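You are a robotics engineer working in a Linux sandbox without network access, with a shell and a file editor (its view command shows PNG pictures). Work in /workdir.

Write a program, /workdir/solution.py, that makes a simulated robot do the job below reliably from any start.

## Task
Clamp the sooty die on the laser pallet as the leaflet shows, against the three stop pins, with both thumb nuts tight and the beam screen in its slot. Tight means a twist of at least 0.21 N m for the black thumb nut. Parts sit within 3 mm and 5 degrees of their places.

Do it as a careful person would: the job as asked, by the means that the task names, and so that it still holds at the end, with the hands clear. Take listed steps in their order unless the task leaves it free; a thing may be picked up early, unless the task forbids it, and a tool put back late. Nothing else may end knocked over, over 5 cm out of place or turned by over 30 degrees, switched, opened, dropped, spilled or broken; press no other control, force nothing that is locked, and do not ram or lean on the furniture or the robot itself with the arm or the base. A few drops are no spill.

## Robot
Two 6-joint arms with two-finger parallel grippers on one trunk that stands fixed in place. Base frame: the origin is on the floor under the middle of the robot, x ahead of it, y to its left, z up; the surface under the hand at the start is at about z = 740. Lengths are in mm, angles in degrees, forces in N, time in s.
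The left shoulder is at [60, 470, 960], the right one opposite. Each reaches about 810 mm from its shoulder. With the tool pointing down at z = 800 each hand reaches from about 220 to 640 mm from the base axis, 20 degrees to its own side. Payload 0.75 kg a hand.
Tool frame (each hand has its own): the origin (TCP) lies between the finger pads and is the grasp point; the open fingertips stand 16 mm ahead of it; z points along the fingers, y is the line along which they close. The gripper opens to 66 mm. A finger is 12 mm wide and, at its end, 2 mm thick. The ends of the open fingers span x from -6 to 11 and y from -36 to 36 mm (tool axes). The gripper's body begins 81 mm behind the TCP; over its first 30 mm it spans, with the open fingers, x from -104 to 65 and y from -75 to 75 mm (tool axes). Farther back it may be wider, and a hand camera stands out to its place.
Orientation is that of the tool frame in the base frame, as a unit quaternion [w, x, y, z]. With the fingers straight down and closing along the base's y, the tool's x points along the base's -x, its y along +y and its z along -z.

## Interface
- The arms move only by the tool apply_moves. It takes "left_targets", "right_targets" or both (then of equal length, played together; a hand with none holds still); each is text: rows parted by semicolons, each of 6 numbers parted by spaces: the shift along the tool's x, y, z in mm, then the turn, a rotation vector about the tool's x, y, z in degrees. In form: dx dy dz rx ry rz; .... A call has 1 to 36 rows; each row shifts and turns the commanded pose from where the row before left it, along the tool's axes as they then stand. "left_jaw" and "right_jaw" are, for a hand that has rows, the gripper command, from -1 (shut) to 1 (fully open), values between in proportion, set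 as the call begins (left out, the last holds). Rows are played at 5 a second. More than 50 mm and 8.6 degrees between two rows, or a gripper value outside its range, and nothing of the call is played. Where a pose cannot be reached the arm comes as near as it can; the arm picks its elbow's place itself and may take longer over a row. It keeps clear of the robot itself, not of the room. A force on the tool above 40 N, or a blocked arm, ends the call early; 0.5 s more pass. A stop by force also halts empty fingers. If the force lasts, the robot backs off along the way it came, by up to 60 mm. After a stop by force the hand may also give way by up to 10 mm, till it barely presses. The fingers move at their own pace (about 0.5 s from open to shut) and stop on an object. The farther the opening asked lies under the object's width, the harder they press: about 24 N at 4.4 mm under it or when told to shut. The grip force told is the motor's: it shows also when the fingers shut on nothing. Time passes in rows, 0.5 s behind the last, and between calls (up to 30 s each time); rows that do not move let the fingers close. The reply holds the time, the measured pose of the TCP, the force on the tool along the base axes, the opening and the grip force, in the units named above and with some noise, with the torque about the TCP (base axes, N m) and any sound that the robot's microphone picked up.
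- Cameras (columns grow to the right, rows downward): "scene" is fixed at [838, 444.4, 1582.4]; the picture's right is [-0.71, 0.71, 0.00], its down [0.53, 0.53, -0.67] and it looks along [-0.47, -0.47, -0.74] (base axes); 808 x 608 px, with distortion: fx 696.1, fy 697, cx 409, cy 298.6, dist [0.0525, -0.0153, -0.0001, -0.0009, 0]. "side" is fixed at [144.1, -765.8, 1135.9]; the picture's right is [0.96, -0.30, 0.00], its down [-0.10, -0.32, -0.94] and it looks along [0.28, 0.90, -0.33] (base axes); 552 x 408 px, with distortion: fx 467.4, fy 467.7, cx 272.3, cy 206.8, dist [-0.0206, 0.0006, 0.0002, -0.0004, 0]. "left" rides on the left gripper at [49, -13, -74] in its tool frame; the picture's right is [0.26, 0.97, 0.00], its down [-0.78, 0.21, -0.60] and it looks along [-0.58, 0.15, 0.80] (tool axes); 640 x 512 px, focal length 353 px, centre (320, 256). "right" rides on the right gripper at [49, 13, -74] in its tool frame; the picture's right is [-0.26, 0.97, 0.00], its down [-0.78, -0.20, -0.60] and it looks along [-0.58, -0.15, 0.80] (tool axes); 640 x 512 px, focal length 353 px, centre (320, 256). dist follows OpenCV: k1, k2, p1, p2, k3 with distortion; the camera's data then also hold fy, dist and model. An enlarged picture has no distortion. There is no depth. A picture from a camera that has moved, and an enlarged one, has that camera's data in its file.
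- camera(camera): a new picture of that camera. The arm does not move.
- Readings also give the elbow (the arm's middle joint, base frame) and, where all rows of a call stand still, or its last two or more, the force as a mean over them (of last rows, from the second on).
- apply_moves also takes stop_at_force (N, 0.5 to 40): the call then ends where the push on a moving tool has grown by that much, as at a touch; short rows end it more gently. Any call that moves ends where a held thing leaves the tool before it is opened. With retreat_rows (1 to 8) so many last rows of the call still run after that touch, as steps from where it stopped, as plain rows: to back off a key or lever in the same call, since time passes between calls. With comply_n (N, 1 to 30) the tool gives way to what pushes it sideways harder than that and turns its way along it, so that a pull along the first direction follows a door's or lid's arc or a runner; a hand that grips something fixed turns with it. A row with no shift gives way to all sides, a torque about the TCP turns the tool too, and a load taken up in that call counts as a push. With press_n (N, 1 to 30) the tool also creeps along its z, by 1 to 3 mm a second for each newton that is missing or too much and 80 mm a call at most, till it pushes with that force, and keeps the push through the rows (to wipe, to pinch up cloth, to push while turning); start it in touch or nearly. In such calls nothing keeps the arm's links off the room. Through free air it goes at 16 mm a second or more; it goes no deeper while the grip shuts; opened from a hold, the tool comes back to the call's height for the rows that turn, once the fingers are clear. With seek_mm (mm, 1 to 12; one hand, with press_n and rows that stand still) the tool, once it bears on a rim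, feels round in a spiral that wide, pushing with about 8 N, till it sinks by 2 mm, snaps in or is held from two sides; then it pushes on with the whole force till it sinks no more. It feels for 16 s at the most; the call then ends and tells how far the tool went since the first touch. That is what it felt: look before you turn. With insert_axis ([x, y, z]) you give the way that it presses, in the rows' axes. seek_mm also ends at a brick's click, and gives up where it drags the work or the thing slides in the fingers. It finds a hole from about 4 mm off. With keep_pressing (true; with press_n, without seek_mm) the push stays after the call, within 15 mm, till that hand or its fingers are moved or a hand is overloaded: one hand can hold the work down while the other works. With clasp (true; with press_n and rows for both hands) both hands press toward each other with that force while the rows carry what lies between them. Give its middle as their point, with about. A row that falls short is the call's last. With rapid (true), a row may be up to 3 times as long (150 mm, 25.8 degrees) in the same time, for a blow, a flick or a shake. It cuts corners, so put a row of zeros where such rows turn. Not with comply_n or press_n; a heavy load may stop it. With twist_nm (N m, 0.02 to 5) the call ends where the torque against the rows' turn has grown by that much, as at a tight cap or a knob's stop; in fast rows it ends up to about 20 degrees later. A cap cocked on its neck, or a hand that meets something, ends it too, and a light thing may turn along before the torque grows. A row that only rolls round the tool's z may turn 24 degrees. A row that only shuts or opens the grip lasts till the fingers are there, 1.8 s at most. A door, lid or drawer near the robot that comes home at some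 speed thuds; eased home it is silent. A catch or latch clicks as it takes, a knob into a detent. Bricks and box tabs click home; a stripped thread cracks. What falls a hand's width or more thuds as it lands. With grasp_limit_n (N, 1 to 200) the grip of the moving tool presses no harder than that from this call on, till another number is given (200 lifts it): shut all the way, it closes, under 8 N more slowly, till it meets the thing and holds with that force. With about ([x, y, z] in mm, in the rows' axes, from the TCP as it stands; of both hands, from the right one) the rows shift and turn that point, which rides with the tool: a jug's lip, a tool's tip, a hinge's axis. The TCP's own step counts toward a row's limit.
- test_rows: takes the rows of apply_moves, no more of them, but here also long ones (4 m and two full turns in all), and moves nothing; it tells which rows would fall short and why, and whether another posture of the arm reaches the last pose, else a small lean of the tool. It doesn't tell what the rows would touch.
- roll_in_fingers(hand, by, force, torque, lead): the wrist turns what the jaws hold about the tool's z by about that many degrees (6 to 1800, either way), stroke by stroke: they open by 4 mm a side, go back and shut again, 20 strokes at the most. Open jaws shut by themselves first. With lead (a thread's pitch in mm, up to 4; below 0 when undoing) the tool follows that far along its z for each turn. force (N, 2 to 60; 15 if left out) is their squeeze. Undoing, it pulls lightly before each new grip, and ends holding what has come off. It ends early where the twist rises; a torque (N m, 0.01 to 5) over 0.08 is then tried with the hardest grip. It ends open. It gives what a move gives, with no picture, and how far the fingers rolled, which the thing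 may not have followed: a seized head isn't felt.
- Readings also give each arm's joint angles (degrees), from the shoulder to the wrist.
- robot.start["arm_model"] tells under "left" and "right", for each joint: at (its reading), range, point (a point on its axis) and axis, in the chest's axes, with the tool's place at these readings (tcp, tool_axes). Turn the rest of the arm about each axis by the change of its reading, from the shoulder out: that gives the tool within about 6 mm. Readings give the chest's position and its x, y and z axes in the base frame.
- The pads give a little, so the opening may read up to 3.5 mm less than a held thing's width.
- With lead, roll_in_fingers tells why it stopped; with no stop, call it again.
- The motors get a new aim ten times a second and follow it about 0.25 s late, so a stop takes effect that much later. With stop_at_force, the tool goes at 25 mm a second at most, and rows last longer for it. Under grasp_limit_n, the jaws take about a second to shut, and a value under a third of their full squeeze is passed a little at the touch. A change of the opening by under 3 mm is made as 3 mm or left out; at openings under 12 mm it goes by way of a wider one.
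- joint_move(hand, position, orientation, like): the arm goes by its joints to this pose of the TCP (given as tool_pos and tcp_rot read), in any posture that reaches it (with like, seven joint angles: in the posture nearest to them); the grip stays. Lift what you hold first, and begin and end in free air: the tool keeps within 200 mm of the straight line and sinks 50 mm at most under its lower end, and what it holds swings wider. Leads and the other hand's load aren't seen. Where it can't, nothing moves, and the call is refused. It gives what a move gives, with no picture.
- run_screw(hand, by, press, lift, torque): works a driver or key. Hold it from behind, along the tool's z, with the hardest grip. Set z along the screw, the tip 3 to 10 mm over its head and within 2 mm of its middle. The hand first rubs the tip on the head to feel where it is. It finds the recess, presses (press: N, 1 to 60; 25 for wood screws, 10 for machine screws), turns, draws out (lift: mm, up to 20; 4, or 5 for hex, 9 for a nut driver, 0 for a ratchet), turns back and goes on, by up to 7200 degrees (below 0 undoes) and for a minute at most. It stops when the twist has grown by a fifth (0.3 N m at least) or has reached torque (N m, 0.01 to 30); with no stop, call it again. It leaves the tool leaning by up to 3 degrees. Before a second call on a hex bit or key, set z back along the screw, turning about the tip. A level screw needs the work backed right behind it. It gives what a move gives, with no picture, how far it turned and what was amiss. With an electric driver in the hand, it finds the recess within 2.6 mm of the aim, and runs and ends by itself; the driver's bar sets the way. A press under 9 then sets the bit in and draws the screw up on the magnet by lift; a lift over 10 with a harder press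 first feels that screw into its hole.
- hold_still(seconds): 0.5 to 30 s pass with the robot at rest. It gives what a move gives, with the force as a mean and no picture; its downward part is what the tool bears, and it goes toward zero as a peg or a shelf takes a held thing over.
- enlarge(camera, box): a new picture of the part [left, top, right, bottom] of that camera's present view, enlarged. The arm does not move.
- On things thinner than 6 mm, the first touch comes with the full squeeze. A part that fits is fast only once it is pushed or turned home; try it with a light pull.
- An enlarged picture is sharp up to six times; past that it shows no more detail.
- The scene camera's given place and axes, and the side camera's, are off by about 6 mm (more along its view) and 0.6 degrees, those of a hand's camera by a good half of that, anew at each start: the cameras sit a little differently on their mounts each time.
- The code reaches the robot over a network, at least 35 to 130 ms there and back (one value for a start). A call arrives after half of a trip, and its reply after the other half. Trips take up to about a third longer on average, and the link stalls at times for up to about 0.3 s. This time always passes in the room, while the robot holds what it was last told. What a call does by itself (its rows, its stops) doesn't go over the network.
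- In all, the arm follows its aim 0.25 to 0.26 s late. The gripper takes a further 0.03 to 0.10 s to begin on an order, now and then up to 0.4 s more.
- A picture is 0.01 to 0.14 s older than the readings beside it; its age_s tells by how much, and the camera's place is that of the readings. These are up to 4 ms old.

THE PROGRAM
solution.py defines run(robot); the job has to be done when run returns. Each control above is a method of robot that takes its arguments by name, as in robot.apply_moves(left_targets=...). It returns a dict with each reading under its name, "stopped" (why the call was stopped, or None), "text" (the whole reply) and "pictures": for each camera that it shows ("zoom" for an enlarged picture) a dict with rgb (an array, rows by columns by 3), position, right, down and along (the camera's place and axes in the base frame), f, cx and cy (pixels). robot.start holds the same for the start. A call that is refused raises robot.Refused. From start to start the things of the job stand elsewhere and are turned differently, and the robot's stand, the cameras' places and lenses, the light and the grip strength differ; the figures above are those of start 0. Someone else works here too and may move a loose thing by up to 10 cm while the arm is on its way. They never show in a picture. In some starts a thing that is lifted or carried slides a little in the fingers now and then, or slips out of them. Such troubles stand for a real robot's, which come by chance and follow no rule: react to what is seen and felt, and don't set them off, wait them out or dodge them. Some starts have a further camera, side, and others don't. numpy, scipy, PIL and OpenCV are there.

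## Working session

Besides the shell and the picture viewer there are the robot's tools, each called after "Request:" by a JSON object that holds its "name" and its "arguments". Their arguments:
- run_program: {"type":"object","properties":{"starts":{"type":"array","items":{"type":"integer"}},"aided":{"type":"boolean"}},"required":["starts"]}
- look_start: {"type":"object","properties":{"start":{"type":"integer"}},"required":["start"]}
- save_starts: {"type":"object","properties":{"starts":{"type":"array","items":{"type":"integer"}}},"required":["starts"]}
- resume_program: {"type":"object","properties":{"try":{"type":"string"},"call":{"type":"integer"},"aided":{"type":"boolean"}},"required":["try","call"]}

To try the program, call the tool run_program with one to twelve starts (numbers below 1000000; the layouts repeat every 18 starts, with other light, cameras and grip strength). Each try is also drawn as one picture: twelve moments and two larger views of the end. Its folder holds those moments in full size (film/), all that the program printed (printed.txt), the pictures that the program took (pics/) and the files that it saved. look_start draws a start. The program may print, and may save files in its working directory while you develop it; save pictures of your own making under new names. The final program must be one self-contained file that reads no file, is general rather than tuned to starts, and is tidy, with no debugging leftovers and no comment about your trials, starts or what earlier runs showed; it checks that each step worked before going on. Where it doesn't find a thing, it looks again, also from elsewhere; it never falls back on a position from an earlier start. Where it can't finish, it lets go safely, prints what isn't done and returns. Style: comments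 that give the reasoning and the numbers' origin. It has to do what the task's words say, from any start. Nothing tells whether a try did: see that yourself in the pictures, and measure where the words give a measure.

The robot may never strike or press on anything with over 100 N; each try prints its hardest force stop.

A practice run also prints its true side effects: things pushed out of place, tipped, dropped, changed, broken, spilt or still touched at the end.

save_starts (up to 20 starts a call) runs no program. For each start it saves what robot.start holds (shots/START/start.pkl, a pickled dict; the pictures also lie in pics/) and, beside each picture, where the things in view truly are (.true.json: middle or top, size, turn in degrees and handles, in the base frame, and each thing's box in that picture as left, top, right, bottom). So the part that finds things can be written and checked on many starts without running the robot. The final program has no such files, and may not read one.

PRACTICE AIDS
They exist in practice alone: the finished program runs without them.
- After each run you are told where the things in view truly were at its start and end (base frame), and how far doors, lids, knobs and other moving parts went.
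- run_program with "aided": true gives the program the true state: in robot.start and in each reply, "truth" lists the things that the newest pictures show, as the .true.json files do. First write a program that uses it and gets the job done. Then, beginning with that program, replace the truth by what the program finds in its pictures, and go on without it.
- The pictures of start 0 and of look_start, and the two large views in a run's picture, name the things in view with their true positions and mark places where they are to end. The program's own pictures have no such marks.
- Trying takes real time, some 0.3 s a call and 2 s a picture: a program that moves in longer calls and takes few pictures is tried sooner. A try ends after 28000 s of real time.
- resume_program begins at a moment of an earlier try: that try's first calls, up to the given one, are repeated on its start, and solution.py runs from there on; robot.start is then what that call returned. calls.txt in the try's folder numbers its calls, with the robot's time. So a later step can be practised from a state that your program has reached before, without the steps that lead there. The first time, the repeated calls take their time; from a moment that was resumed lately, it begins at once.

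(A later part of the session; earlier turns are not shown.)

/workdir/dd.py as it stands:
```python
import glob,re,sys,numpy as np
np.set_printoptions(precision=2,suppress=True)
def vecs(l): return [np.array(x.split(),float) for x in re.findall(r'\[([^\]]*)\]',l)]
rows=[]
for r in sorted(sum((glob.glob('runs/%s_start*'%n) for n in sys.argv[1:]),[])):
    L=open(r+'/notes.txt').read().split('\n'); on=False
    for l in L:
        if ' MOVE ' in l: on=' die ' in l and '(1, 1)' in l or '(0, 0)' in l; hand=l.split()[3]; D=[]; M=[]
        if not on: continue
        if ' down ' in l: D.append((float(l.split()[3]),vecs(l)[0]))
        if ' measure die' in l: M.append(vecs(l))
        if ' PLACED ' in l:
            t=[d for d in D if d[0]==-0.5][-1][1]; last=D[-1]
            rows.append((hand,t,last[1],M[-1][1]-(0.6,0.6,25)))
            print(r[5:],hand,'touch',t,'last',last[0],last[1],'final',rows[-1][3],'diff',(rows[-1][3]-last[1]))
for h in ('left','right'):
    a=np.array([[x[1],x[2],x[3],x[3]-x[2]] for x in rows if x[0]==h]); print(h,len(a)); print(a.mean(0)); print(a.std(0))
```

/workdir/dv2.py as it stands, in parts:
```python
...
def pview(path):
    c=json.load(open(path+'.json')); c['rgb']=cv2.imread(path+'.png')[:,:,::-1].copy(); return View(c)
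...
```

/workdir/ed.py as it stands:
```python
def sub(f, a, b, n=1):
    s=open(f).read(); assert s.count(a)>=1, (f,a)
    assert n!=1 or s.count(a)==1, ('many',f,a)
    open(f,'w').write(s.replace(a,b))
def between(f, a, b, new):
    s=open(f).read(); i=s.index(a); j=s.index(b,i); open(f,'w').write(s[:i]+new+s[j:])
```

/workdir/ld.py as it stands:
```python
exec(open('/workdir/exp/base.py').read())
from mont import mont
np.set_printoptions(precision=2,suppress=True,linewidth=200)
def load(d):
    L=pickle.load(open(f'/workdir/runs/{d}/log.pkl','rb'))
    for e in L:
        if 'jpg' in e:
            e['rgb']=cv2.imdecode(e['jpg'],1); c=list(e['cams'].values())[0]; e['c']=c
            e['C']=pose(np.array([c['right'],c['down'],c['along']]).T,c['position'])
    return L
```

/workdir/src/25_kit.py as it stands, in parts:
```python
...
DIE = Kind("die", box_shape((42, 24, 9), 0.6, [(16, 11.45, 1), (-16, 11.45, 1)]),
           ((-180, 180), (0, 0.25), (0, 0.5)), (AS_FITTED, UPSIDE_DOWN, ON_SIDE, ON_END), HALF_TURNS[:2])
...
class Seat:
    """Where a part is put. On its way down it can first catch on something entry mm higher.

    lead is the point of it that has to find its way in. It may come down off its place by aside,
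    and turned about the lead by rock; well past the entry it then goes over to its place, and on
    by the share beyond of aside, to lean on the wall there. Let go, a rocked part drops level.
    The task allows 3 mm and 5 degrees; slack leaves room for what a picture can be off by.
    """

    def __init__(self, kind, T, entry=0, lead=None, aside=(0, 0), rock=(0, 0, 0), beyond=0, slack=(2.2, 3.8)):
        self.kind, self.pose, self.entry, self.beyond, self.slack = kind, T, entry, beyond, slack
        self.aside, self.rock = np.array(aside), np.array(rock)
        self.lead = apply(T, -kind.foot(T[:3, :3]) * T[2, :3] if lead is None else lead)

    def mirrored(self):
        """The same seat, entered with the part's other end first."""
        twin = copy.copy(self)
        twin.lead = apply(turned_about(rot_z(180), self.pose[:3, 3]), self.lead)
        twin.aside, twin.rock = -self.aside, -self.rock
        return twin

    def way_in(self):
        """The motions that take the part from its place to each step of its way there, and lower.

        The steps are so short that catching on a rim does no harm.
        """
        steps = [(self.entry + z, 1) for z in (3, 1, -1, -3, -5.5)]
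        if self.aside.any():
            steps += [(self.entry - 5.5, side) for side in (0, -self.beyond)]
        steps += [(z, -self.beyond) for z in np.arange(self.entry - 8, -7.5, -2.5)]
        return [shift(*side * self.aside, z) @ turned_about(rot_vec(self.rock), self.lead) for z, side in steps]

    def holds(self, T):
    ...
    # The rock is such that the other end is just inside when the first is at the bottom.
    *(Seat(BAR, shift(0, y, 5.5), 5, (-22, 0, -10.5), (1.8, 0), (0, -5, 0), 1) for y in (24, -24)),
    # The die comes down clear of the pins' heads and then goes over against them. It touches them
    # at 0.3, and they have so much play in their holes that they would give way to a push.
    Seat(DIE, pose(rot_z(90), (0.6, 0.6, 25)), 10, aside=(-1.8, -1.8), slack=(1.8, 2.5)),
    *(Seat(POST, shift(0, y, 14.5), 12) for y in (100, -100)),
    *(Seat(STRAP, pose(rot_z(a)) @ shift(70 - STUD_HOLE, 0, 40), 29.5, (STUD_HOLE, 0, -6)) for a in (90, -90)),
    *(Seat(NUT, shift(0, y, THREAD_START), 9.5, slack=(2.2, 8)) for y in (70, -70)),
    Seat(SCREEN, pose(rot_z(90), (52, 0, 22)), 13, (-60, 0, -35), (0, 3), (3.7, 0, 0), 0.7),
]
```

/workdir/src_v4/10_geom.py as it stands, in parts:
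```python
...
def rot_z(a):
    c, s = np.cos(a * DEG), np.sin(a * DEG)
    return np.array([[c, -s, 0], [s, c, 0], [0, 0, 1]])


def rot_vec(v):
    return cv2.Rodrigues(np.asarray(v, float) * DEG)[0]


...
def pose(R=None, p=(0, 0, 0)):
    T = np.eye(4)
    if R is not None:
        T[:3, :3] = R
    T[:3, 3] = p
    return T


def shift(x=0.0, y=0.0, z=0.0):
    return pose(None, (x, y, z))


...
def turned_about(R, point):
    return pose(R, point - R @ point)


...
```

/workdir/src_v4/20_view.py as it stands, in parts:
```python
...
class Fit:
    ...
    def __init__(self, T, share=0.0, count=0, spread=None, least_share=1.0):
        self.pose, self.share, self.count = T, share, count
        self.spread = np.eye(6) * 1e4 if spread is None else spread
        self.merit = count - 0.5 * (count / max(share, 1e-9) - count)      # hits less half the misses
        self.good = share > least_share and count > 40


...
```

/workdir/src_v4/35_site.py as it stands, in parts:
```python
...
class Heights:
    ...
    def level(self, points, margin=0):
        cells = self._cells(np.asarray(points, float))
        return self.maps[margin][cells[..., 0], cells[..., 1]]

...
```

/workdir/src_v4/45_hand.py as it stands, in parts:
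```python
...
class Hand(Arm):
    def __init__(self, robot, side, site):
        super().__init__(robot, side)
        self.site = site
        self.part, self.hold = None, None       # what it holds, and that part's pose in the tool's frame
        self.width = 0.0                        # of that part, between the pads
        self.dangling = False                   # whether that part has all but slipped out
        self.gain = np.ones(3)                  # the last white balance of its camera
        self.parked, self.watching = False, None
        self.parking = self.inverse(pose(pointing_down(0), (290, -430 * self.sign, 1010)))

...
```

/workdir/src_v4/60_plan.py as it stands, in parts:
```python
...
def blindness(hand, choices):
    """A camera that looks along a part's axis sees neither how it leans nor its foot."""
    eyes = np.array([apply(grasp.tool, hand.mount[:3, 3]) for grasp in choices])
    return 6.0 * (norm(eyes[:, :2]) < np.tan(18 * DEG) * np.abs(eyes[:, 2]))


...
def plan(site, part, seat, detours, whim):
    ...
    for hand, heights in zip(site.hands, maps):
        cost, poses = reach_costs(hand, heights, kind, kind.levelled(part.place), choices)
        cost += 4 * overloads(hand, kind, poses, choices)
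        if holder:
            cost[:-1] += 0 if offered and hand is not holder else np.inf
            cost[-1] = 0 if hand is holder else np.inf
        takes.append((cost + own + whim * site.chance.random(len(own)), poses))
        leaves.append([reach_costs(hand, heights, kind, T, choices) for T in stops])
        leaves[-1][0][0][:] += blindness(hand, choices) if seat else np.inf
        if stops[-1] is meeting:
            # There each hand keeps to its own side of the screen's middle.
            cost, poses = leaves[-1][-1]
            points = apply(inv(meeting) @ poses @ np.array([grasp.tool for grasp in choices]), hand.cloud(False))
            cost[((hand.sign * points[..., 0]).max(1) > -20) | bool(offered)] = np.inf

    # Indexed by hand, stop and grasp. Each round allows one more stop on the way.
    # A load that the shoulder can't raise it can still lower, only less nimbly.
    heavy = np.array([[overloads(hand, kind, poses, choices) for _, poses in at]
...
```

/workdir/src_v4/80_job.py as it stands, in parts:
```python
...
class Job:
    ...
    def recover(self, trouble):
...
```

```bash
cd /workdir; cat src/80_job.py src/00_head.py src/01_note.py src/50_find.py
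```

```text
# ---------------------------------------------------------------------------
# The job.
# ---------------------------------------------------------------------------

SMALL, LARGE = (PIN, BAR, POST, NUT), (STRAP, SCREEN, DIE)
# The kit board keeps the small parts to the pallet's left and the large ones to its right.
USUAL_SPOTS = [((-130, 50), (NUT,)), ((-90, 190), SMALL), ((-50, 330), SMALL), ((60, 330), SMALL),
               ((60, 200), SMALL), ((-160, -20), (NUT,)), ((-165, 140), (NUT,)),
               ((-100, -130), LARGE), ((-10, -250), LARGE), ((-100, -250), LARGE)]
EVERYWHERE = [(x, y) for y in range(420, -381, -115) for x in (-160, -40, 80)]


class Job:
    def __init__(self, robot):
        self.site = Site()
        self.hands = self.site.hands = [Worker(robot, side, self.site) for side in ("left", "right")]
        self.tight = set()

    def get_ready(self):
        left, right = self.hands
        for hand in self.hands:
            # The hands start high over the table, so they can go straight apart.
            hand.follow(list(np.linspace(hand.q, hand.parking, 12)[1:]), learn=False)
            hand.reset_aim()
            hand.parked = True
        views = left.get_ready()
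        left.park()
        right.base = left.stand()
        views += right.get_ready()
        # Each hand's first and last view look out over the pallet.
        T = find_leaflet([view for k, view in enumerate(views) if k % 4 in (0, 3) and view.calibrated])
        note("leaflet", None if T is None else step_between(np.eye(4), T))
        if T is not None:
            self.site.leaflet = [(LEAFLET, T)]

    def onlooker(self, point):
        """The empty hand that is nearest to the point, with the other one out of its way."""
        free = [hand for hand in self.hands if not hand.part]
        hand = min(free, key=lambda hand: norm(point - apply(hand.stand(), hand.shoulder)))
        self.site.other(hand).park()
        return hand

    def look_for(self, spot, kinds, thorough=False, roll=0):
        """Look at a spot of the table, and note the missing parts seen there."""
        site, point = self.site, np.r_[spot[:2], -15.0]
        if not any(map(site.lacks, kinds)):
            return
        hand = self.onlooker(point)
        hand.look_from(point, 270, 15, roll)
        view = hand.take_view()
        hand.balance(view)
        note("LOOK", hand.side, spot, [k.name for k in kinds if site.lacks(k)])
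        snap("wide", view, site.loose())
        for kind in filter(site.lacks, kinds):
            # The pallet's holes and reflections look like parts, which lie there only after a drop.
            known = site.loose() + site.leaflet + ([] if thorough else [(PALLET, np.eye(4))])
            guesses = suggest(view.without(known), kind, point, 170)[:5]
            seats = [(1, [seat.pose]) for seat in site.empty_seats() if thorough and seat.kind is kind]
            for score, poses in seats + guesses:
                middle = poses[0][:3, 3]
                taken = any(norm(middle - T[:3, 3]) < 14 for _, T in site.loose())
                if score < (0.3 if thorough else 0.42) or taken or not in_full_view(view, kind, poses[0]):
                    continue
                zoom = hand.look(middle, 2 * norm(kind.half) + 26)
                fit = (locate([zoom], kind.shape, poses[0], (2, 2, 4, 4, 4, 4), hand.hiding()) if score == 1
                       else confirm(view, zoom, kind, poses, hand.hiding()))
                note("candidate", kind.name, score, fit.share, fit.count, fit.pose[:3, 3], fit.pose[:3, 2])
                if fit.share > 0.3: snap("cand", zoom, [(kind.shape, fit.pose)], hand.hiding())
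                if fit.good and fit.count > 100:
                    site.record(Part(kind), fit.pose)
                if not site.lacks(kind):
                    break

    def find_missing(self, needed):
        """Search till all parts are found: where they were, where they belong, then everywhere."""
        site, kinds = self.site, SMALL + LARGE
        if not (site.clues or site.lacks(needed)):
            return
        # A thing that someone moves goes up to 100 mm.
        ring = [np.zeros(3)] + [rot_z(a) @ (85, 0, 0) for a in range(0, 360, 60)]
        looks = [(clue + step, kinds, True) for step in ring for clue in site.clues]
        looks += USUAL_SPOTS + [(spot, kinds, True, 50) for spot, kinds in USUAL_SPOTS]
        looks += [(spot, kinds, True, roll) for roll in (0, -50) for spot in EVERYWHERE]
        for look in looks:
            try:
                self.look_for(*look)
            except Trouble as trouble:
                self.recover(trouble)
        site.clues = []
        if site.lacks(needed):
            raise Hopeless(f"a {needed.name} is nowhere to be found")

    def recover(self, trouble):
        print("Trouble:", trouble)
        note("TROUBLE", trouble)
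        self.site.doubt_pallet(1.5, 1)
        # One hand may be able to get away only after the other.
        for hand in self.hands * 2:
            try:
                hand.recover()
            except Trouble as more:
                print("Trouble:", more)

    def fill(self, seat):
        site, troubles, dead_ends = self.site, 0, 0
        for _ in range(18):
            try:
                self.find_missing(seat.kind)
                if seat not in site.empty_seats():
                    return
                move = next_move(site, seat, min(troubles, MOST_WHIM))
                if move:
                    move.hand.carry_out(move)
                    continue
                dead_ends += 1
                if dead_ends > 2:
                    raise Hopeless(f"no hand can bring {seat}")
                # What was taken for such a part may be something else, or lie otherwise: search anew.
                site.parts = [part for part in site.parts if part.seat or part.holder or part.kind is not seat.kind]
            except Trouble as trouble:
                troubles += 1
                self.recover(trouble)
        raise Hopeless(f"{seat} keeps going wrong")

    def screw_down(self, nut, wanted):
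        self.tight.discard(nut)
        for _ in range(5):
            try:
                hand, sweep = max(((hand, hand.sweep(nut)) for hand in self.hands), key=lambda pair: len(pair[1]))
                note("SWEEP", hand.side, len(sweep), nut.pose[:3, 3], wanted)
                done = len(sweep) > 4 and hand.screw_down(nut, sweep, wanted)
                # The twist may have dragged the pallet along.
                self.site.doubt_pallet(1, 0.5)
                if done:
                    self.tight |= {nut} if wanted == TIGHT else set()
                    return
            except Trouble as trouble:
                self.recover(trouble)
        raise Hopeless("a thumb nut does not get tight")

    def inspect(self):
        """Look over the clamped work: later steps may have moved what earlier ones had seated."""
        hand = self.onlooker(30 * UP)
        hand.look_from(30 * UP, 230, 25)
        hand.take_view(PALLET)
        for part in self.site.parts:
            if part.kind in (PIN, DIE, POST, STRAP):
                fit, _ = hand.measure(part, [(1.5, 1.5, 0.6, 1.5, 1.5, 2)], shift(*part.pose[:3, 3]))
                note("INSPECT", part.kind.name, fit.good, part.kind.difference(part.seat.pose, fit.pose))
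                if fit.good and any(np.greater(part.kind.difference(part.seat.pose, fit.pose), (3, 5))):
                    part.seat = None

    def work(self):
        self.get_ready()
        for seat in SEATS[:-1]:
            checkpoint(self)
            self.fill(seat)
        # A toe presses the die outside its bar, so one strap tightened alone would tip it;
        # and tightening one nut may ease the other.
        first, second = (part for part in self.site.parts if part.kind is NUT)
        for nut, wanted in ((first, SNUG), (second, TIGHT), (first, TIGHT), (second, TIGHT)):
            checkpoint(self)
            self.screw_down(nut, wanted)
        checkpoint(self)
        self.fill(SEATS[-1])
        for _ in range(3):
            try:
                return self.inspect()
            except Trouble as trouble:
                self.recover(trouble)
        raise Hopeless("the clamped work could not be looked over")

    def leave(self):
        """Set down what a hand still holds, in the end wherever there is room, and take both hands away."""
        for whim, hand in itertools.product(range(1, MOST_WHIM + 3), self.hands):
            try:
                move = plan(self.site, hand.part, None, True, whim) if hand.part else None
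                if move:
                    move.hand.carry_out(move)
                hand.park()
            except Trouble as trouble:
                self.recover(trouble)

    def report(self):
        undone = [f"{seat} is not in place" for seat in self.site.empty_seats()]
        undone += ["a thumb nut is not tight"] * (2 - len(self.tight))
        print("Not done: " + "; ".join(undone) if undone else "Done: all parts seen in place, both nuts tight.")


def run(robot):
    job = Job(Counting(robot))
    try:
        job.work()
    except (Hopeless, Trouble) as reason:
        print("Giving up:", reason)
        note("GIVE UP", reason)
    job.leave()
    job.report()
import copy
import functools
import itertools

import cv2
import numpy as np
from scipy.spatial import ConvexHull
from scipy.spatial.transform import Rotation

import time as _time
np.set_printoptions(precision=2, suppress=True, linewidth=200)
_T0 = _time.time()
cv2.setNumThreads(1)
def note(*a):
    with open('notes.txt', 'a') as f:
        print('%5.0f %4.0f' % (_time.time() - _T0, _time.process_time()), *[('%.2f' % x if isinstance(x, (float, np.floating)) else x) for x in a], file=f)
def snap(name, view, items, others=()):
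    im = view.rgb[:, :, ::-1].copy()
    for sh, T in items:
        pts, n = visible_edges(view, sh, T, others)
        if len(pts):
            px = view.project(pts); o, _ = edge_peaks(view, px, n, 3)
            for u, g in zip(px, np.abs(o).min(1) < 1):
                cv2.circle(im, tuple(np.rint(u).astype(int).tolist()), 1, (0, 255, 0) if g else (255, 0, 255), -1)
    snap.n = getattr(snap, 'n', 0) + 1
    cv2.imwrite('s%03d_%s.jpg' % (snap.n, name.replace(' ', '_')), im); note('snap', snap.n, name)
import pickle as _pickle, io as _io
class Counting:
    def __init__(s, robot, n=0): s.r, s.n, s.start, s.Refused = robot, n, robot.start, robot.Refused
    def __getattr__(s, k):
        f = getattr(s.r, k)
        def g(**a):
            out = f(**a); s.n += 1; s.t = out.get('t', getattr(s, '_t', 0)); s._t = s.t; return out
        return g
    _t = 0
def _named():
    d = {k: v for k, v in globals().items() if isinstance(v, (Kind, Shape)) or isinstance(v, type) and v.__module__ == Kind.__module__}
    d.update({'SEAT%d' % i: x for i, x in enumerate(SEATS)}); return d
def checkpoint(job):
    names = {id(v): k for k, v in _named().items()}; robot = job.hands[0].robot; names[id(robot)] = 'robot'
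    class P(_pickle.Pickler):
        def persistent_id(s, o): return names.get(id(o))
    with open('state%04d.pkl' % robot.n, 'wb') as f: P(f, 2).dump(job)
    note('CHECKPOINT', robot.n, robot._t)
def restore(data, robot):
    names = dict(_named(), robot=Counting(robot))
    class U(_pickle.Unpickler):
        def persistent_load(s, k): return names[k]
    return U(_io.BytesIO(data)).load()
# ---------------------------------------------------------------------------
# Finding things: colours and edges in a wide picture suggest where a part may
# be, and an enlarged picture of that place decides.
# ---------------------------------------------------------------------------

def find_leaflet(views):
    """The leaflet's pose, from its outline in all these pictures, or None."""
    turns = [rot_z(a) for a in range(-24, 25, 3)]
    places = grid(np.arange(85, 230, 5), np.arange(-240, 241, 6), [TABLE_TOP])
    scores = sum(scan(view, LEAFLET, turns, places, 3, 50) for view in views)
    fit = max((fit_edges(views, LEAFLET, T, (6, 6, 1, 0.3, 1, 3), [(FIXTURE, np.eye(4))], reaches=(10, 6, 3, 2))
               for _, T in best_poses(scores, turns, places, 12, 5)), key=lambda fit: fit.count)
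    return fit.pose if fit.share > 0.7 and fit.count > 250 else None


def coloured(view, kind):
    """The pixels that have this kind's colour."""
    values = wrap(view.hsv[..., 0]), view.hsv[..., 1], view.hsv[..., 2]
    return np.all([(low <= v) & (v <= high) for v, (low, high) in zip(values, kind.colour)], 0)


def suggest(view, kind, around, radius):
    """The likeliest places of such a part within radius of a point: (score, poses), the best first."""
    mask = coloured(view, kind) & view.clear
    step, blur = (3, 2) if kind.half.max() < 30 else (4, 3)
    pixels = grid(np.arange(0, view.size[0], step), np.arange(0, view.size[1], step))[:, :2].astype(int)
    # A part's middle lies well inside its colour, and there are edges round about.
    inside = cv2.blur(mask.astype(np.float32), (9, 9)) > 0.6
    edged = cv2.blur(view.edges(blur).max(0), (int(3.5 * kind.half.max()),) * 2) > 30
    pixels = pixels[(inside & edged)[pixels[:, 1], pixels[:, 0]]]
    spots = view.on_level(pixels, BOARD_TOP)
    on_table = (spots[:, 0] > TABLE_FRONT - 30) & (spots[:, 1] < TABLE_LEFT)
    pixels = pixels[on_table & (norm((spots - around)[:, :2]) < radius)]
    rated = []
    for rest in kind.rests if len(pixels) else ():
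        height = kind.foot(rest)
        places = view.on_level(pixels, BOARD_TOP + height)
        places = view.on_level(pixels, (TABLE_TOP if rest is LEANING else ground(places)[:, None]) + height)
        turns = kind.headings(rest, step / kind.half.max() / DEG)
        for score, T in best_poses(scan(view, kind.shape, turns, places, blur), turns, places, 8, 6):
            body = view.cover([(kind.shape, T)]) & view.clear
            rated.append((score * min(1.3 * mask[body].sum() / max(body.sum(), 1), 1), T))
    groups = []
    for score, T in sorted(rated, key=lambda item: -item[0]):
        group = next((g for g in groups if norm(g[1][0][:3, 3] - T[:3, 3]) < kind.half.max()), None)
        if group is None:
            groups.append((score, [T]))
        elif score > 0.65 * group[0]:
            group[1].append(T)
    return groups


def variants(view, kind, T):
    """Poses that a wide picture can't tell from T: turned over, or on the next level along the sight."""
    eye, found = view.camera[:3, 3], []
    for turn in (AS_FITTED, rot_z(180), rot_x(180), rot_y(180)):
        R = T[:3, :3] @ turn
        for level in (0, RIBS[0, 2], BOARD_TOP, TABLE_TOP):
            p = eye + (T[:3, 3] - eye) * (level + kind.foot(R) - eye[2]) / (T[2, 3] - eye[2])
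            feet = apply(pose(R, p), kind.corners)
            new = all(max(kind.difference(pose(R, p), other)) > 1 for other in found)
            if new and level in ground(np.vstack([p, feet[feet[:, 2] < level + 3]])):
                found.append(pose(R, p))
    return found


def in_full_view(view, kind, T):
    """Whether next to none of the part is cut off by the picture's border or the fingers."""
    return view.sees(apply(T, kind.skin)).mean() > 0.9


def confirm(view, zoom, kind, poses, others):
    """The pose, of these and their variants, that fits the enlarged picture best."""
    fits = []
    for T in (variant for T in poses[:4] for variant in variants(view, kind, T)):
        doubt, upright = ((4, 4, 0.6, 1, 1, 8) if is_level(T[:3, :3]) else (4, 4, 4, 6, 6, 8)), pose(None, T[:3, 3])
        near = fit_edges([view], kind.shape, T, doubt, others, upright, (4, 2)).pose
        fits.append(fit_edges([zoom], kind.shape, near, doubt, others, upright, (10, 5, 2), T))
    best = max(fits, key=lambda fit: fit.merit, default=Fit(poses[0]))
    if 0.25 < best.share < 0.7:
        # Half a match: the part may lean on something, or be turned otherwise than it seemed.
        starts = [fit.pose for fit in sorted(fits, key=lambda fit: -fit.share)[:2]] + poses[:3]
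        freer = max((locate([zoom], kind.shape, T, (3, 3, 4, 10, 10, 10), others, pose(None, T[:3, 3]), 2)
                     for T in starts), key=lambda fit: fit.merit)
        if freer.share > best.share + 0.2:
            return freer
    return best
```

```bash
cd /workdir; cat > e70.py <<'EOF'
from ed import *
sub('src/20_view.py', "        self.good = share > least_share and count > 40\n",
 "        # Where little of a thing shows, that little has to fit well.\n        self.good = share > least_share and count > 40 or share > 0.9 and count > 15\n")
sub('src/25_kit.py', '''    lead is the point of it that has to find its way in. It may come down off its place by aside,
    and turned about the lead by rock; well past the entry it then goes over to its place, and on
    by the share beyond of aside, to lean on the wall there. Let go, a rocked part drops level.
    The task allows 3 mm and 5 degrees; slack leaves room for what a picture can be off by.
    """

    def __init__(self, kind, T, entry=0, lead=None, aside=(0, 0), rock=(0, 0, 0), beyond=0, slack=(2.2, 3.8)):
        self.kind, self.pose, self.entry, self.beyond, self.slack = kind, T, entry, beyond, slack
        self.aside, self.rock = np.array(aside), np.array(rock)
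''', '''    lead is the point of it that has to find its way in. It may come down off its place by aside,
    and turned about the lead by rock; well past the entry it then goes over till it is off by
    over, to lean on what is there. Let go, a rocked part drops level.
    The task allows 3 mm and 5 degrees; slack leaves room for what a picture can be off by.
    """

    def __init__(self, kind, T, entry=0, lead=None, aside=(0, 0), over=(0, 0), rock=(0, 0, 0), slack=(2.2, 3.8)):
        self.kind, self.pose, self.entry, self.slack = kind, T, entry, slack
        self.aside, self.over, self.rock = np.array(aside), np.array(over), np.array(rock)
''')
sub('src/25_kit.py', "        twin.aside, twin.rock = -self.aside, -self.rock\n", "        twin.aside, twin.over, twin.rock = -self.aside, -self.over, -self.rock\n")
sub('src/25_kit.py', '''        steps = [(self.entry + z, 1) for z in (3, 1, -1, -3, -5.5)]
        if self.aside.any():
            steps += [(self.entry - 5.5, side) for side in (0, -self.beyond)]
        steps += [(z, -self.beyond) for z in np.arange(self.entry - 8, -7.5, -2.5)]
        return [shift(*side * self.aside, z) @ turned_about(rot_vec(self.rock), self.lead) for z, side in steps]
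''', '''        steps = [(*self.aside, self.entry + z) for z in (3, 1, -1, -3, -5.5)]
        if self.aside.any():
            steps += [(*off, self.entry - 5.5) for off in ((self.aside + self.over) / 2, self.over)]
        steps += [(*self.over, z) for z in np.arange(self.entry - 8, -7.5, -2.5)]
        return [shift(*step) @ turned_about(rot_vec(self.rock), self.lead) for step in steps]
''')
sub('src/25_kit.py', "(-22, 0, -10.5), (1.8, 0), (0, -5, 0), 1) for y", "(-22, 0, -10.5), (1.8, 0), (-1.8, 0), (0, -5, 0)) for y")
sub('src/25_kit.py', "(-60, 0, -35), (0, 3), (3.7, 0, 0), 0.7),", "(-60, 0, -35), (0, 3), (0, -2.1), (3.7, 0, 0)),")
EOF
python e70.py; python dd.py 018 019; ls t6*.py; cat t63.py 2>/dev/null | head -40
```

```text
018_start19 right touch [ 1.1  -0.06 -0.21] last -3.0 [ 1.32  0.34 -0.21] final [ 0.25 -1.22 -0.33] diff [-1.07 -1.56 -0.12]
018_start21 left touch [-0.62 -0.42  0.02] last -3.0 [-0.13 -0.88  0.1 ] final [-0.04 -1.04  0.37] diff [ 0.09 -0.16  0.27]
018_start22 left touch [-0.18  0.59  0.11] last -3.0 [ 0.14  0.26 -0.08] final [0.44 0.67 0.38] diff [0.3  0.41 0.46]
018_start24 left touch [ 1.32 -0.23  1.36] last -3.0 [ 1.35 -0.71  0.21] final [ 1.05 -0.6   0.26] diff [-0.3   0.11  0.05]
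018_start26 left touch [ 0.12 -0.83  0.08] last -3.0 [ 0.71 -1.39  0.08] final [ 0.8  -1.3   0.16] diff [0.09 0.09 0.08]
018_start27 right touch [ 0.23 -0.22  0.13] last -3.0 [ 0.22 -0.22 -0.07] final [-0.56 -1.21  0.13] diff [-0.78 -0.99  0.2 ]
018_start29 right touch [ 0.53 -0.8   1.6 ] last -3.0 [ 0.99 -0.15  0.22] final [ 1.65 -0.86  0.03] diff [ 0.66 -0.71 -0.19]
018_start29 left touch [ 0.55 -0.58  0.41] last -3.0 [ 1.12 -1.17  0.34] final [1.28 0.26 0.26] diff [ 0.16  1.43 -0.08]
018_start31 right touch [0.11 0.02 2.48] last -5.5 [1.02 1.05 0.09] final [ 0.63 -0.21  0.15] diff [-0.39 -1.26  0.06]
018_start32 left touch [ 0.71 -0.26  0.3 ] last -3.0 [ 1.61 -1.05  0.39] final [ 1.49 -0.49  0.32] diff [-0.12  0.56 -0.07]
018_start33 left touch [-0.27  0.28 -0.05] last -3.0 [ 1.72 -1.05 -0.12] final [ 1.31 -0.69  0.03] diff [-0.41  0.36  0.15]
018_start35 right touch [ 0.22 -0.54 -0.4 ] last -3.0 [ 0.9   0.29 -0.41] final [ 0.35  0.57 -0.06] diff [-0.55  0.28  0.35]
019_start36 right touch [ 0.26  0.32 -0.39] last -3.0 [1.3  1.51 0.9 ] final [ 1.54  1.09 -0.07] diff [ 0.24 -0.42 -0.97]
019_start36 left touch [0.17 0.43 0.06] last -3.0 [ 1.24 -1.21  0.14] final [ 1.91 -0.24  0.01] diff [ 0.67  0.97 -0.13]
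019_start36 left touch [ 0.32 -0.74  0.13] last -3.0 [ 0.55 -1.02 -0.08] final [ 1.48 -0.39 -0.01] diff [0.93 0.63 0.07]
019_start37 right touch [ 0.62 -0.78 -0.53] last -3.0 [ 0.86 -0.36 -0.52] final [ 0.08 -0.98 -0.2 ] diff [-0.78 -0.62  0.32]
019_start38 right touch [ 1.08 -0.68  1.34] last -3.0 [ 0.69 -0.58 -0.16] final [ 1.74 -0.84  0.15] diff [ 1.05 -0.26  0.31]
019_start38 right touch [0.76 0.58 0.2 ] last -3.0 [ 1.12  1.05 -0.29] final [2.03 0.86 0.28] diff [ 0.91 -0.19  0.57]
019_start38 right touch [ 0.67 -0.51  0.87] last -3.0 [ 0.87  0.19 -0.16] final [2.06 0.29 0.26] diff [1.19 0.1  0.42]
019_start38 right touch [ 0.38 -0.26 -0.28] last -3.0 [ 0.66 -0.1  -0.42] final [ 1.78 -0.19  0.17] diff [ 1.12 -0.09  0.59]
019_start39 left touch [ 0.42 -0.88  0.33] last -3.0 [ 0.67 -0.91  0.17] final [ 0.83 -0.71  0.46] diff [0.16 0.2  0.29]
019_start40 left touch [ 1.22 -0.42  3.14] last -3.0 [ 1.66 -0.67  0.76] final [ 1.1  -0.37  0.64] diff [-0.56  0.3  -0.12]
019_start41 right touch [-0.6  -0.23  0.39] last -3.0 [ 0.07  0.7  -0.9 ] final [-0.85 -0.48 -0.2 ] diff [-0.92 -1.18  0.7 ]
019_start43 left touch [ 1.7  -0.55  0.51] last -3.0 [ 1.64 -0.65  0.3 ] final [ 0.99 -0.73  0.24] diff [-0.65 -0.08 -0.06]
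019_start44 left touch [-1.07  0.54 -0.43] last -3.0 [ 1.22 -1.66 -0.01] final [ 1.33 -1.41  0.12] diff [0.11 0.25 0.13]
019_start44 left touch [ 0.6  -0.24 -0.06] last -3.0 [ 0.63 -0.47 -0.15] final [-0.11 -0.28  0.45] diff [-0.74  0.19  0.6 ]
019_start45 right touch [0.52 0.57 1.89] last -3.0 [0.97 0.89 0.01] final [-0.41  0.32 -0.2 ] diff [-1.38 -0.57 -0.21]
019_start46 left touch [ 0.68 -0.56  0.76] last -3.0 [ 0.84 -1.03  0.07] final [ 1.11 -0.5   0.2 ] diff [0.27 0.53 0.13]
019_start48 left touch [0.9  0.88 2.03] last -3.0 [ 0.67  0.7  -0.29] final [-0.21  1.97  0.08] diff [-0.88  1.27  0.37]
019_start48 left touch [ 0.67 -0.59  0.03] last -3.0 [ 0.72 -0.51 -0.47] final [0.24 0.11 0.18] diff [-0.48  0.62  0.65]
left 17
[[ 0.43 -0.21  0.51]
 [ 0.96 -0.79  0.08]
 [ 0.88 -0.34  0.24]
 [-0.08  0.45  0.16]]
[[0.68 0.53 0.87]
 [0.53 0.56 0.28]
 [0.6  0.77 0.17]
 [0.49 0.43 0.24]]
right 13
[[ 0.45 -0.2   0.55]
 [ 0.85  0.35 -0.15]
 [ 0.79 -0.22  0.01]
 [-0.05 -0.57  0.16]]
[[0.43 0.45 0.96]
 [0.35 0.61 0.41]
 [1.01 0.76 0.19]
 [0.9  0.53 0.43]]
t6.py
t60.py
t61.py
t62.py
```

```bash
cd /workdir; cat > e71.py <<'EOF'
from ed import *
sub('src/25_kit.py', '''    # The die comes down clear of the pins' heads and then goes over against them. It touches them
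    # at 0.3, and they have so much play in their holes that they would give way to a push.
    Seat(DIE, pose(rot_z(90), (0.6, 0.6, 25)), 10, aside=(-1.8, -1.8), slack=(1.8, 2.5)),
''', '''    # The die comes down clear of the pins' heads and then goes over against them. They have so much play
    # that they would give way to a push, and the laden arm slides on outward by most of a millimetre.
    Seat(DIE, pose(rot_z(90), (0.3, 0.3, 25)), 10, aside=(-2.2, -1.5), over=(-0.6, 0.3), slack=(1.9, 2.5)),
''')
sub('src/45_hand.py', "        self.gain = np.ones(3)                  # the last white balance of its camera\n",
 "        self.mishaps = 0                        # how often it got into trouble with a part for the present seat\n        self.gain = np.ones(3)                  # the last white balance of its camera\n")
sub('src/60_plan.py', "        leaves[-1][0][0][:] += blindness(hand, choices) if seat else np.inf\n",
 "        leaves[-1][0][0][:] += blindness(hand, choices) + 2 * hand.mishaps if seat else np.inf\n")
sub('src/80_job.py', '''        site, troubles, dead_ends = self.site, 0, 0
        for _ in range(18):''', '''        site, troubles, dead_ends = self.site, 0, 0
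        for hand in self.hands:
            hand.mishaps = 0
        for _ in range(18):''')
sub('src/80_job.py', '''                troubles += 1
                self.recover(trouble)
''', '''                troubles += 1
                for hand in self.hands:
                    hand.mishaps += hand.part is not None
                self.recover(trouble)
''')
EOF
python e71.py; cat t62.py; cat t54.py; cat dv.py; ls runs/019_start37 | head -30; grep -E "MOVE|TROUBLE|PLACED" runs/019_start37/notes.txt | cut -c1-220 | sed -n 8,30p
```

```text
exec(open('dv.py').read())
run='019_start37'
cps=[int(l.split()[3]) for l in open(f'runs/{run}/notes.txt') if ' CHECKPOINT ' in l]
job=job_at(run,cps[5]); site=job.site; seat=SEATS[5]; h=job.hands[1]
part=[p for p in site.parts if p.kind is DIE][0]
m=next_move(site,seat,0)
h.part,h.hold,h.width,h.load,part.holder=part,inv(m.grasp.tool),48,5.0,h; h.opening=48
h.q=h.goal=np.array([45.92,64.61,35.05,29.58,56.77,-57.91]); print(part.place[:3,3])
L=job.hands[0]; L.q=L.goal=L.parking
E=h.true_pose(np.array([51.91,35.36,108.57,-74.76,31.08,113.99])); print((E@h.hold)[:3,3])
T=shift(z=26)@E
def follow(path,**k):
    H=site.heights(h,part); cloud=h.cloud(); before=h.q
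    for k,q in enumerate(path):
        b=h.bearable(q,before,5.0); P=h.true_pose(b)
        print(k,q.round(),b.round(),round(h.moment(before,5.0),1),(P@h.hold)[:3,3].round(),'gap',H.gap(apply(P,cloud),5).round(),H.gap(apply(h.true_pose(q),cloud),5).round(),'wrist',apply(h.stand(),h.links(b)[1]).round())
        before=b
h.follow=follow
h.travel(T)
exec(open('dv.py').read())
import sys
run=sys.argv[1]
cps=[int(l.split()[3]) for l in open(f'runs/{run}/notes.txt') if ' CHECKPOINT ' in l]
job=job_at(run,cps[5]); site=job.site; seat=SEATS[5]
part=[p for p in site.parts if p.kind is DIE][0]; ch=GRASPS[DIE]
print('die',part.pose[:3,3],heading(part.pose[:3,0]),part.pose[2,2],'base',site.base()[:3,3],heading(site.base()[:3,0]))
print([(p.kind.name,p.pose[:3,3].round()) for p in site.parts if not p.seat])
H=site.heights(site.hands[0],part,True)
own=np.array([g.cost for g in ch])
for hand in site.hands:
    c,p=reach_costs(hand,H,DIE,part.pose,ch); o=overloads(hand,DIE,p,ch)
    print(hand.side,'take',(c+own).round(1)[:12],o.round(1)[:12])
    c,p=reach_costs(hand,H,DIE,seat.pose,ch); o=overloads(hand,DIE,p,ch)
    print(hand.side,'seat',(c+own).round(1)[:12],o.round(1)[:12])
    for k in range(6): print('   ',[ (float(room_costs(H,np.array([seat.pose@A@ch[k].tool]),48)[0].round(1)), hand.joints_for(seat.pose@A@ch[k].tool).round()) for A in DIE.turns])
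for T in resting_places(H,DIE):
    if abs(T[2,2])<0.9: continue
    out=[]
    for hand in site.hands:
        c,p=reach_costs(hand,H,DIE,T,ch); o=overloads(hand,DIE,p,ch)
        k=np.argmin(c+o); out.append((float(round(c[k],1)),float(round(o[k],1)),int(k)))
    if np.isfinite(out[0][0]+out[1][0]): print(T[:3,3].round(),round(heading(T[:3,0])),T[2,2].round(),out)
m=next_move(site,seat,0); print(m and (m.hand.side,m.part.kind.name,m.cost,str(m.seat)))
exec(open('/workdir/ld.py').read())
import glob,os
_rowf=row
for f in sorted(glob.glob('/workdir/src/*.py')): exec(open(f).read())
from scipy.spatial import cKDTree
exec(open('/workdir/dv2.py').read())
calls.txt
film
film.png
notes.txt
pics
printed.txt
s001_wide.jpg
s002_cand.jpg
s003_cand.jpg
s004_wide.jpg
s005_cand.jpg
s006_cand.jpg
s007_cand.jpg
s008_cand.jpg
s009_cand.jpg
s010_wide.jpg
s011_cand.jpg
s012_cand.jpg
s013_cand.jpg
s014_wide.jpg
s015_cand.jpg
s016_cand.jpg
s017_wide.jpg
s018_cand.jpg
s019_wide.jpg
s020_cand.jpg
s021_stop_pin.jpg
s022_stop_pin.jpg
s023_stop_pin.jpg
s024_stop_pin.jpg
  708   76 PLACED rest bar the rest bar at (0, 24) on the pallet [-0.66 -0.02 -0.35  0.81 -0.42  0.21]
  708   76 MOVE left rest bar 0.68 the rest bar at (0, -24) on the pallet [-101.48  297.96  -11.47] [ 13.4   17.84 129.63  10.71  27.57 -25.63] [47.55 55.05 52.9  -8.64 66.4  47.68]
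  757   80 PLACED rest bar the rest bar at (0, -24) on the pallet [-0.46 -0.01 -0.2   2.36 -0.48  0.79]
  760   82 MOVE right die 13.25 the die at (1, 1) on the pallet [ -27.44 -180.14  -11.18] [ 58.78  52.5   72.57 -48.08  64.57 113.53] [ 45.76  65.66  37.8   33.03  52.13 -61.4 ]
  944   97 TROUBLE the die at (1, 1) on the pallet does not go in
  951  100 MOVE right die 18.13 the die at (-40, -240) on the pallet [-0.28 -3.16 45.44] [ 45.92  64.61  35.05  29.58  56.77 -57.91] [ 51.91  35.36 108.57 -74.76  31.08 113.99]
  962  100 TROUBLE the right arm was stopped: stopped in row 36 (right hand): the force on the tool passed its limit at 40 N (the readings are from after the stop); the commanded pose is now the measured one
  975  103 MOVE right die 7.48 the die at (-15, -280) on the pallet [-187.82 -504.96  227.01] [  9.96 -22.45 121.96   0.15  80.69  10.05] [ 49.11  50.22  76.29 -40.37  72.52 126.33]
 1007  106 PLACED die None [-0.13 -2.62  1.08  0.36 -0.11 -0.05]
 1011  109 MOVE right die 15.66 the die at (1, 1) on the pallet [ -12.66 -278.8   -11.18] [ 49.76  51.57  74.41 -41.71  74.62 126.98] [ 45.82  66.07  36.88  32.88  52.7  -61.13]
 1086  115 PLACED die the die at (1, 1) on the pallet [-0.98 -0.08 -0.2  -0.17 -0.16 -0.1 ]
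 1087  116 MOVE left heel post 0.00 the heel post at (0, 100) on the pallet [-50.52 276.99   6.5 ] [ 17.44  24.39 111.37  -0.95  45.13  14.93] [ 34.71  41.66  76.74  -0.3   62.59 101.79]
 1150  123 PLACED heel post the heel post at (0, 100) on the pallet [ 0.36 -0.27  0.52  0.03  0.14  0.  ]
 1150  123 MOVE left heel post 2.00 the heel post at (0, -100) on the pallet [ 23.19 372.26  -5.5 ] [  -7.09   27.14  117.33   57.71   25.91 -101.31] [ 43.38  57.39  51.18  26.47  53.56 -62.24]
 1212  128 PLACED heel post the heel post at (0, -100) on the pallet [ 0.02 -0.33  0.37 -0.13  0.1   0.  ]
 1213  129 MOVE left strap clamp 0.50 the strap clamp at (0, 72) on the pallet [-113.54  -94.63   -6.12] [ 58.    56.97  51.06  -0.09  72.72 145.14] [ 38.    42.86  69.27  -0.67  68.36 -54.67]
 1284  133 PLACED strap clamp the strap clamp at (0, 72) on the pallet [-0.87 -0.82 -0.83  1.65 -0.1  -0.1 ]
 1285  133 MOVE right strap clamp 2.03 the strap clamp at (0, -72) on the pallet [-113.29 -227.96   -6.12] [ 38.31  27.62 112.82  29.35  31.67 -78.7 ] [ 43.81  54.58  49.37  13.97  63.76 -52.94]
 1349  138 PLACED strap clamp the strap clamp at (0, -72) on the pallet [-0.3  -0.4  -0.02  0.24 -0.42 -0.27]
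 1350  139 MOVE left thumb nut 0.00 the thumb nut at (0, 70) on the pallet [-136.82   28.17  -12.5 ] [52.31 37.23 92.07 -0.6  51.64 49.6 ] [37.65 41.98 66.74 -0.67 72.17 34.93]
 1399  146 PLACED thumb nut the thumb nut at (0, 70) on the pallet [-0.09  0.14  0.08 -0.02  0.47  0.  ]
 1399  146 MOVE left thumb nut 0.89 the thumb nut at (0, -70) on the pallet [-74.72 154.01 -12.5 ] [ 41.33  26.02 117.79 -33.52  25.37  67.41] [ 45.56  49.48  54.82   8.97  58.35 -30.97]
 1457  152 PLACED thumb nut the thumb nut at (0, -70) on the pallet [-0.11  0.32  0.08  0.06  0.17  0.  ]
```

```bash
cd /workdir; cat > t63.py <<'EOF'
exec(open('dv.py').read())
import json
from PIL import Image
for c in ('scene','side'):
    v=pview(f'start0/pics/000_{c}.png')
    im=v.rgb.copy()
    Image.fromarray(im).resize((im.shape[1]*2,im.shape[0]*2),Image.LANCZOS).save(f'pics/pl_{c}.png')
EOF
python t63.py; ls shots | head -30; grep -n "def pview" -A12 dv2.py
```

```text
0
1
10
11
12
13
14
15
16
17
2
3
4
5
6
7
8
9
42:def pview(path):
43-    c=json.load(open(path+'.json')); c['rgb']=cv2.imread(path+'.png')[:,:,::-1].copy(); return View(c)
44-import pickle
45-KN={'stop pin':PIN,'rest bar':BAR,'heel post':POST,'sooty die':DIE,'strap clamp':STRAP,'black thumb nut':NUT,'beam screen':SCREEN}
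46-def survey(s):
47-    d=pickle.load(open(f'/workdir/runs/013_start{s}/survey.pkl','rb'))
48-    for e in d['log']:
49-        v=View(dict(rgb=cv2.imdecode(e['jpg'],1),f=e['f'],cx=e['centre'][0],cy=e['centre'][1],right=[1,0,0],down=[0,1,0],along=[0,0,1],position=[0,0,0]),e['camera'])
50-        v.fingers=list(zip(FINGERS.values(),e['fingers'])); e['view']=v
51-    return d
52-SS=[2,4,7,8,11,12,13,15,16,17,18,23]
53-def note(*a): pass
54-class _R:Traceback (most recent call last):
  File "/workdir/t63.py", line 5, in <module>
    v=pview(f'start0/pics/000_{c}.png')
  File "<string>", line 43, in pview
FileNotFoundError: [Errno 2] No such file or directory: 'start0/pics/000_scene.png.json'
```

View /workdir/pics/pl_scene.png

```text
The path /workdir/pics/pl_scene.png does not exist. Please provide a valid path.
```

View /workdir/pics/pl_side.png

```text
The path /workdir/pics/pl_side.png does not exist. Please provide a valid path.
```

```bash
cd /workdir; sed -i "s/000_{c}.png/000_{c}/" t63.py; python t63.py
```

```text
(no output)
```

View /workdir/pics/pl_scene.png

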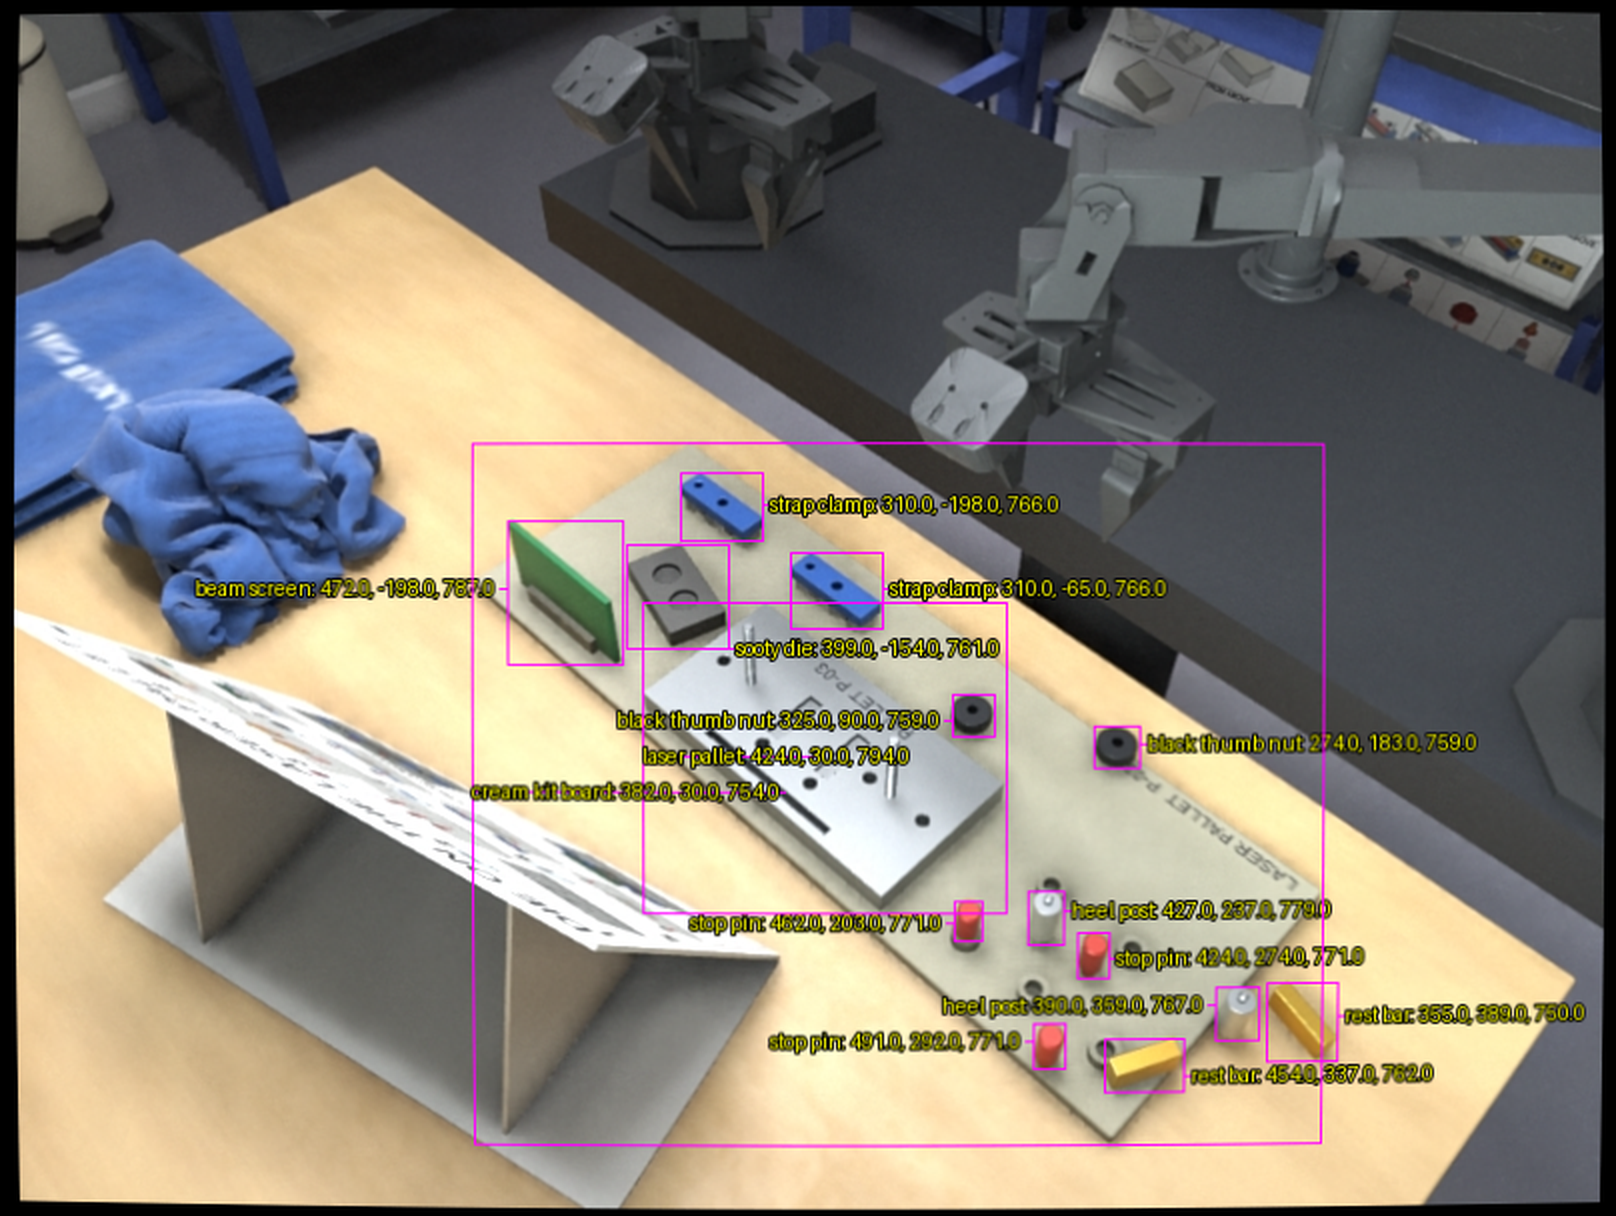

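View /workdir/pics/pl_side.png

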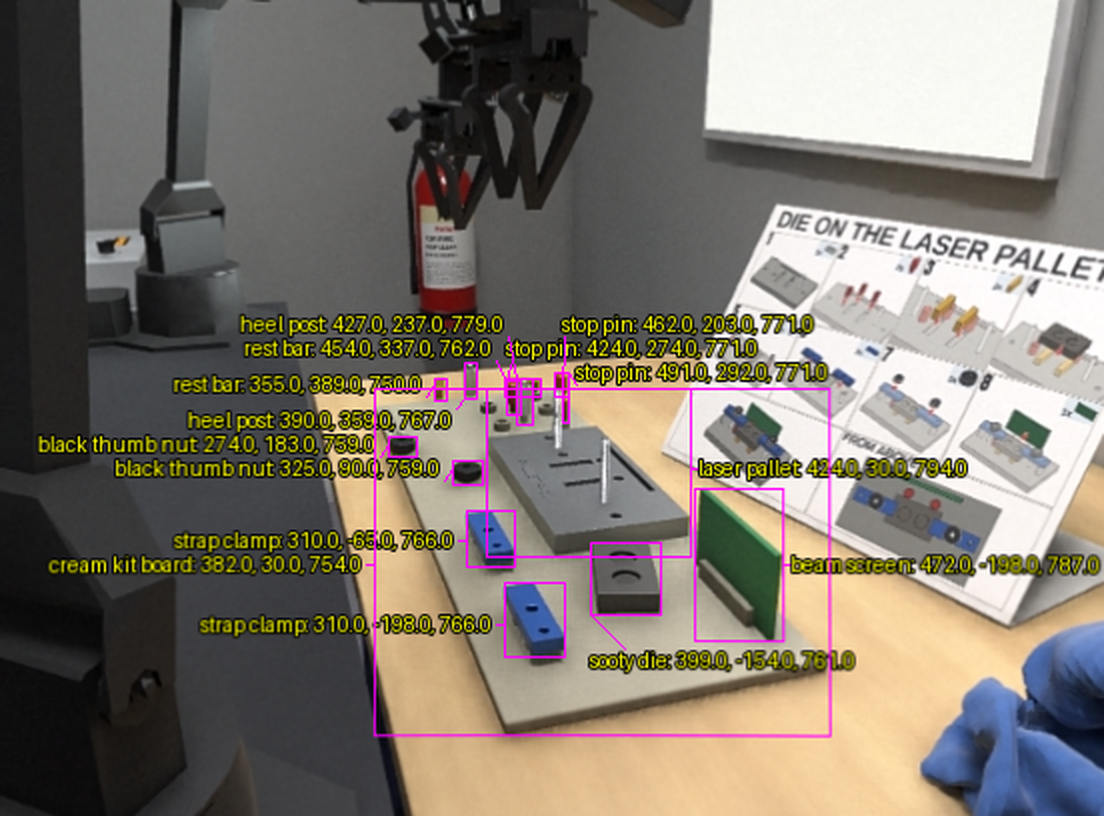

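```bash
cd /workdir; cat > t64.py <<'EOF'
exec(open('dv.py').read())
from PIL import Image
ims=[]
for c,box in (('scene',(250,60,808,480)),('side',(60,130,260,408))):
    v=pview(f'shots/0/pics/000_{c}') if os.path.exists(f'shots/0/pics/000_{c}.png') else None
    im=(255*(v.rgb/255)**0.5).astype(np.uint8)
    k=2 if c=='scene' else 3
    im=cv2.resize(im[box[1]:box[3],box[0]:box[2]],None,fx=k,fy=k,interpolation=cv2.INTER_CUBIC)
    ims.append(im)
h=max(i.shape[0] for i in ims)
Image.fromarray(np.hstack([np.pad(i,((0,h-i.shape[0]),(0,0),(0,0))) for i in ims])).save('pics/m.png'); print([i.shape for i in ims])
EOF
ls shots/0 shots/0/pics; python t64.py
```

```text
shots/0:
pics
start.pkl

shots/0/pics:
000_left.json
000_left.png
000_left.true.json
000_right.json
000_right.png
000_right.true.json
000_scene.json
000_scene.png
000_scene.true.json
000_side.json
000_side.png
000_side.true.json
[(840, 1116, 3), (834, 600, 3)]
```

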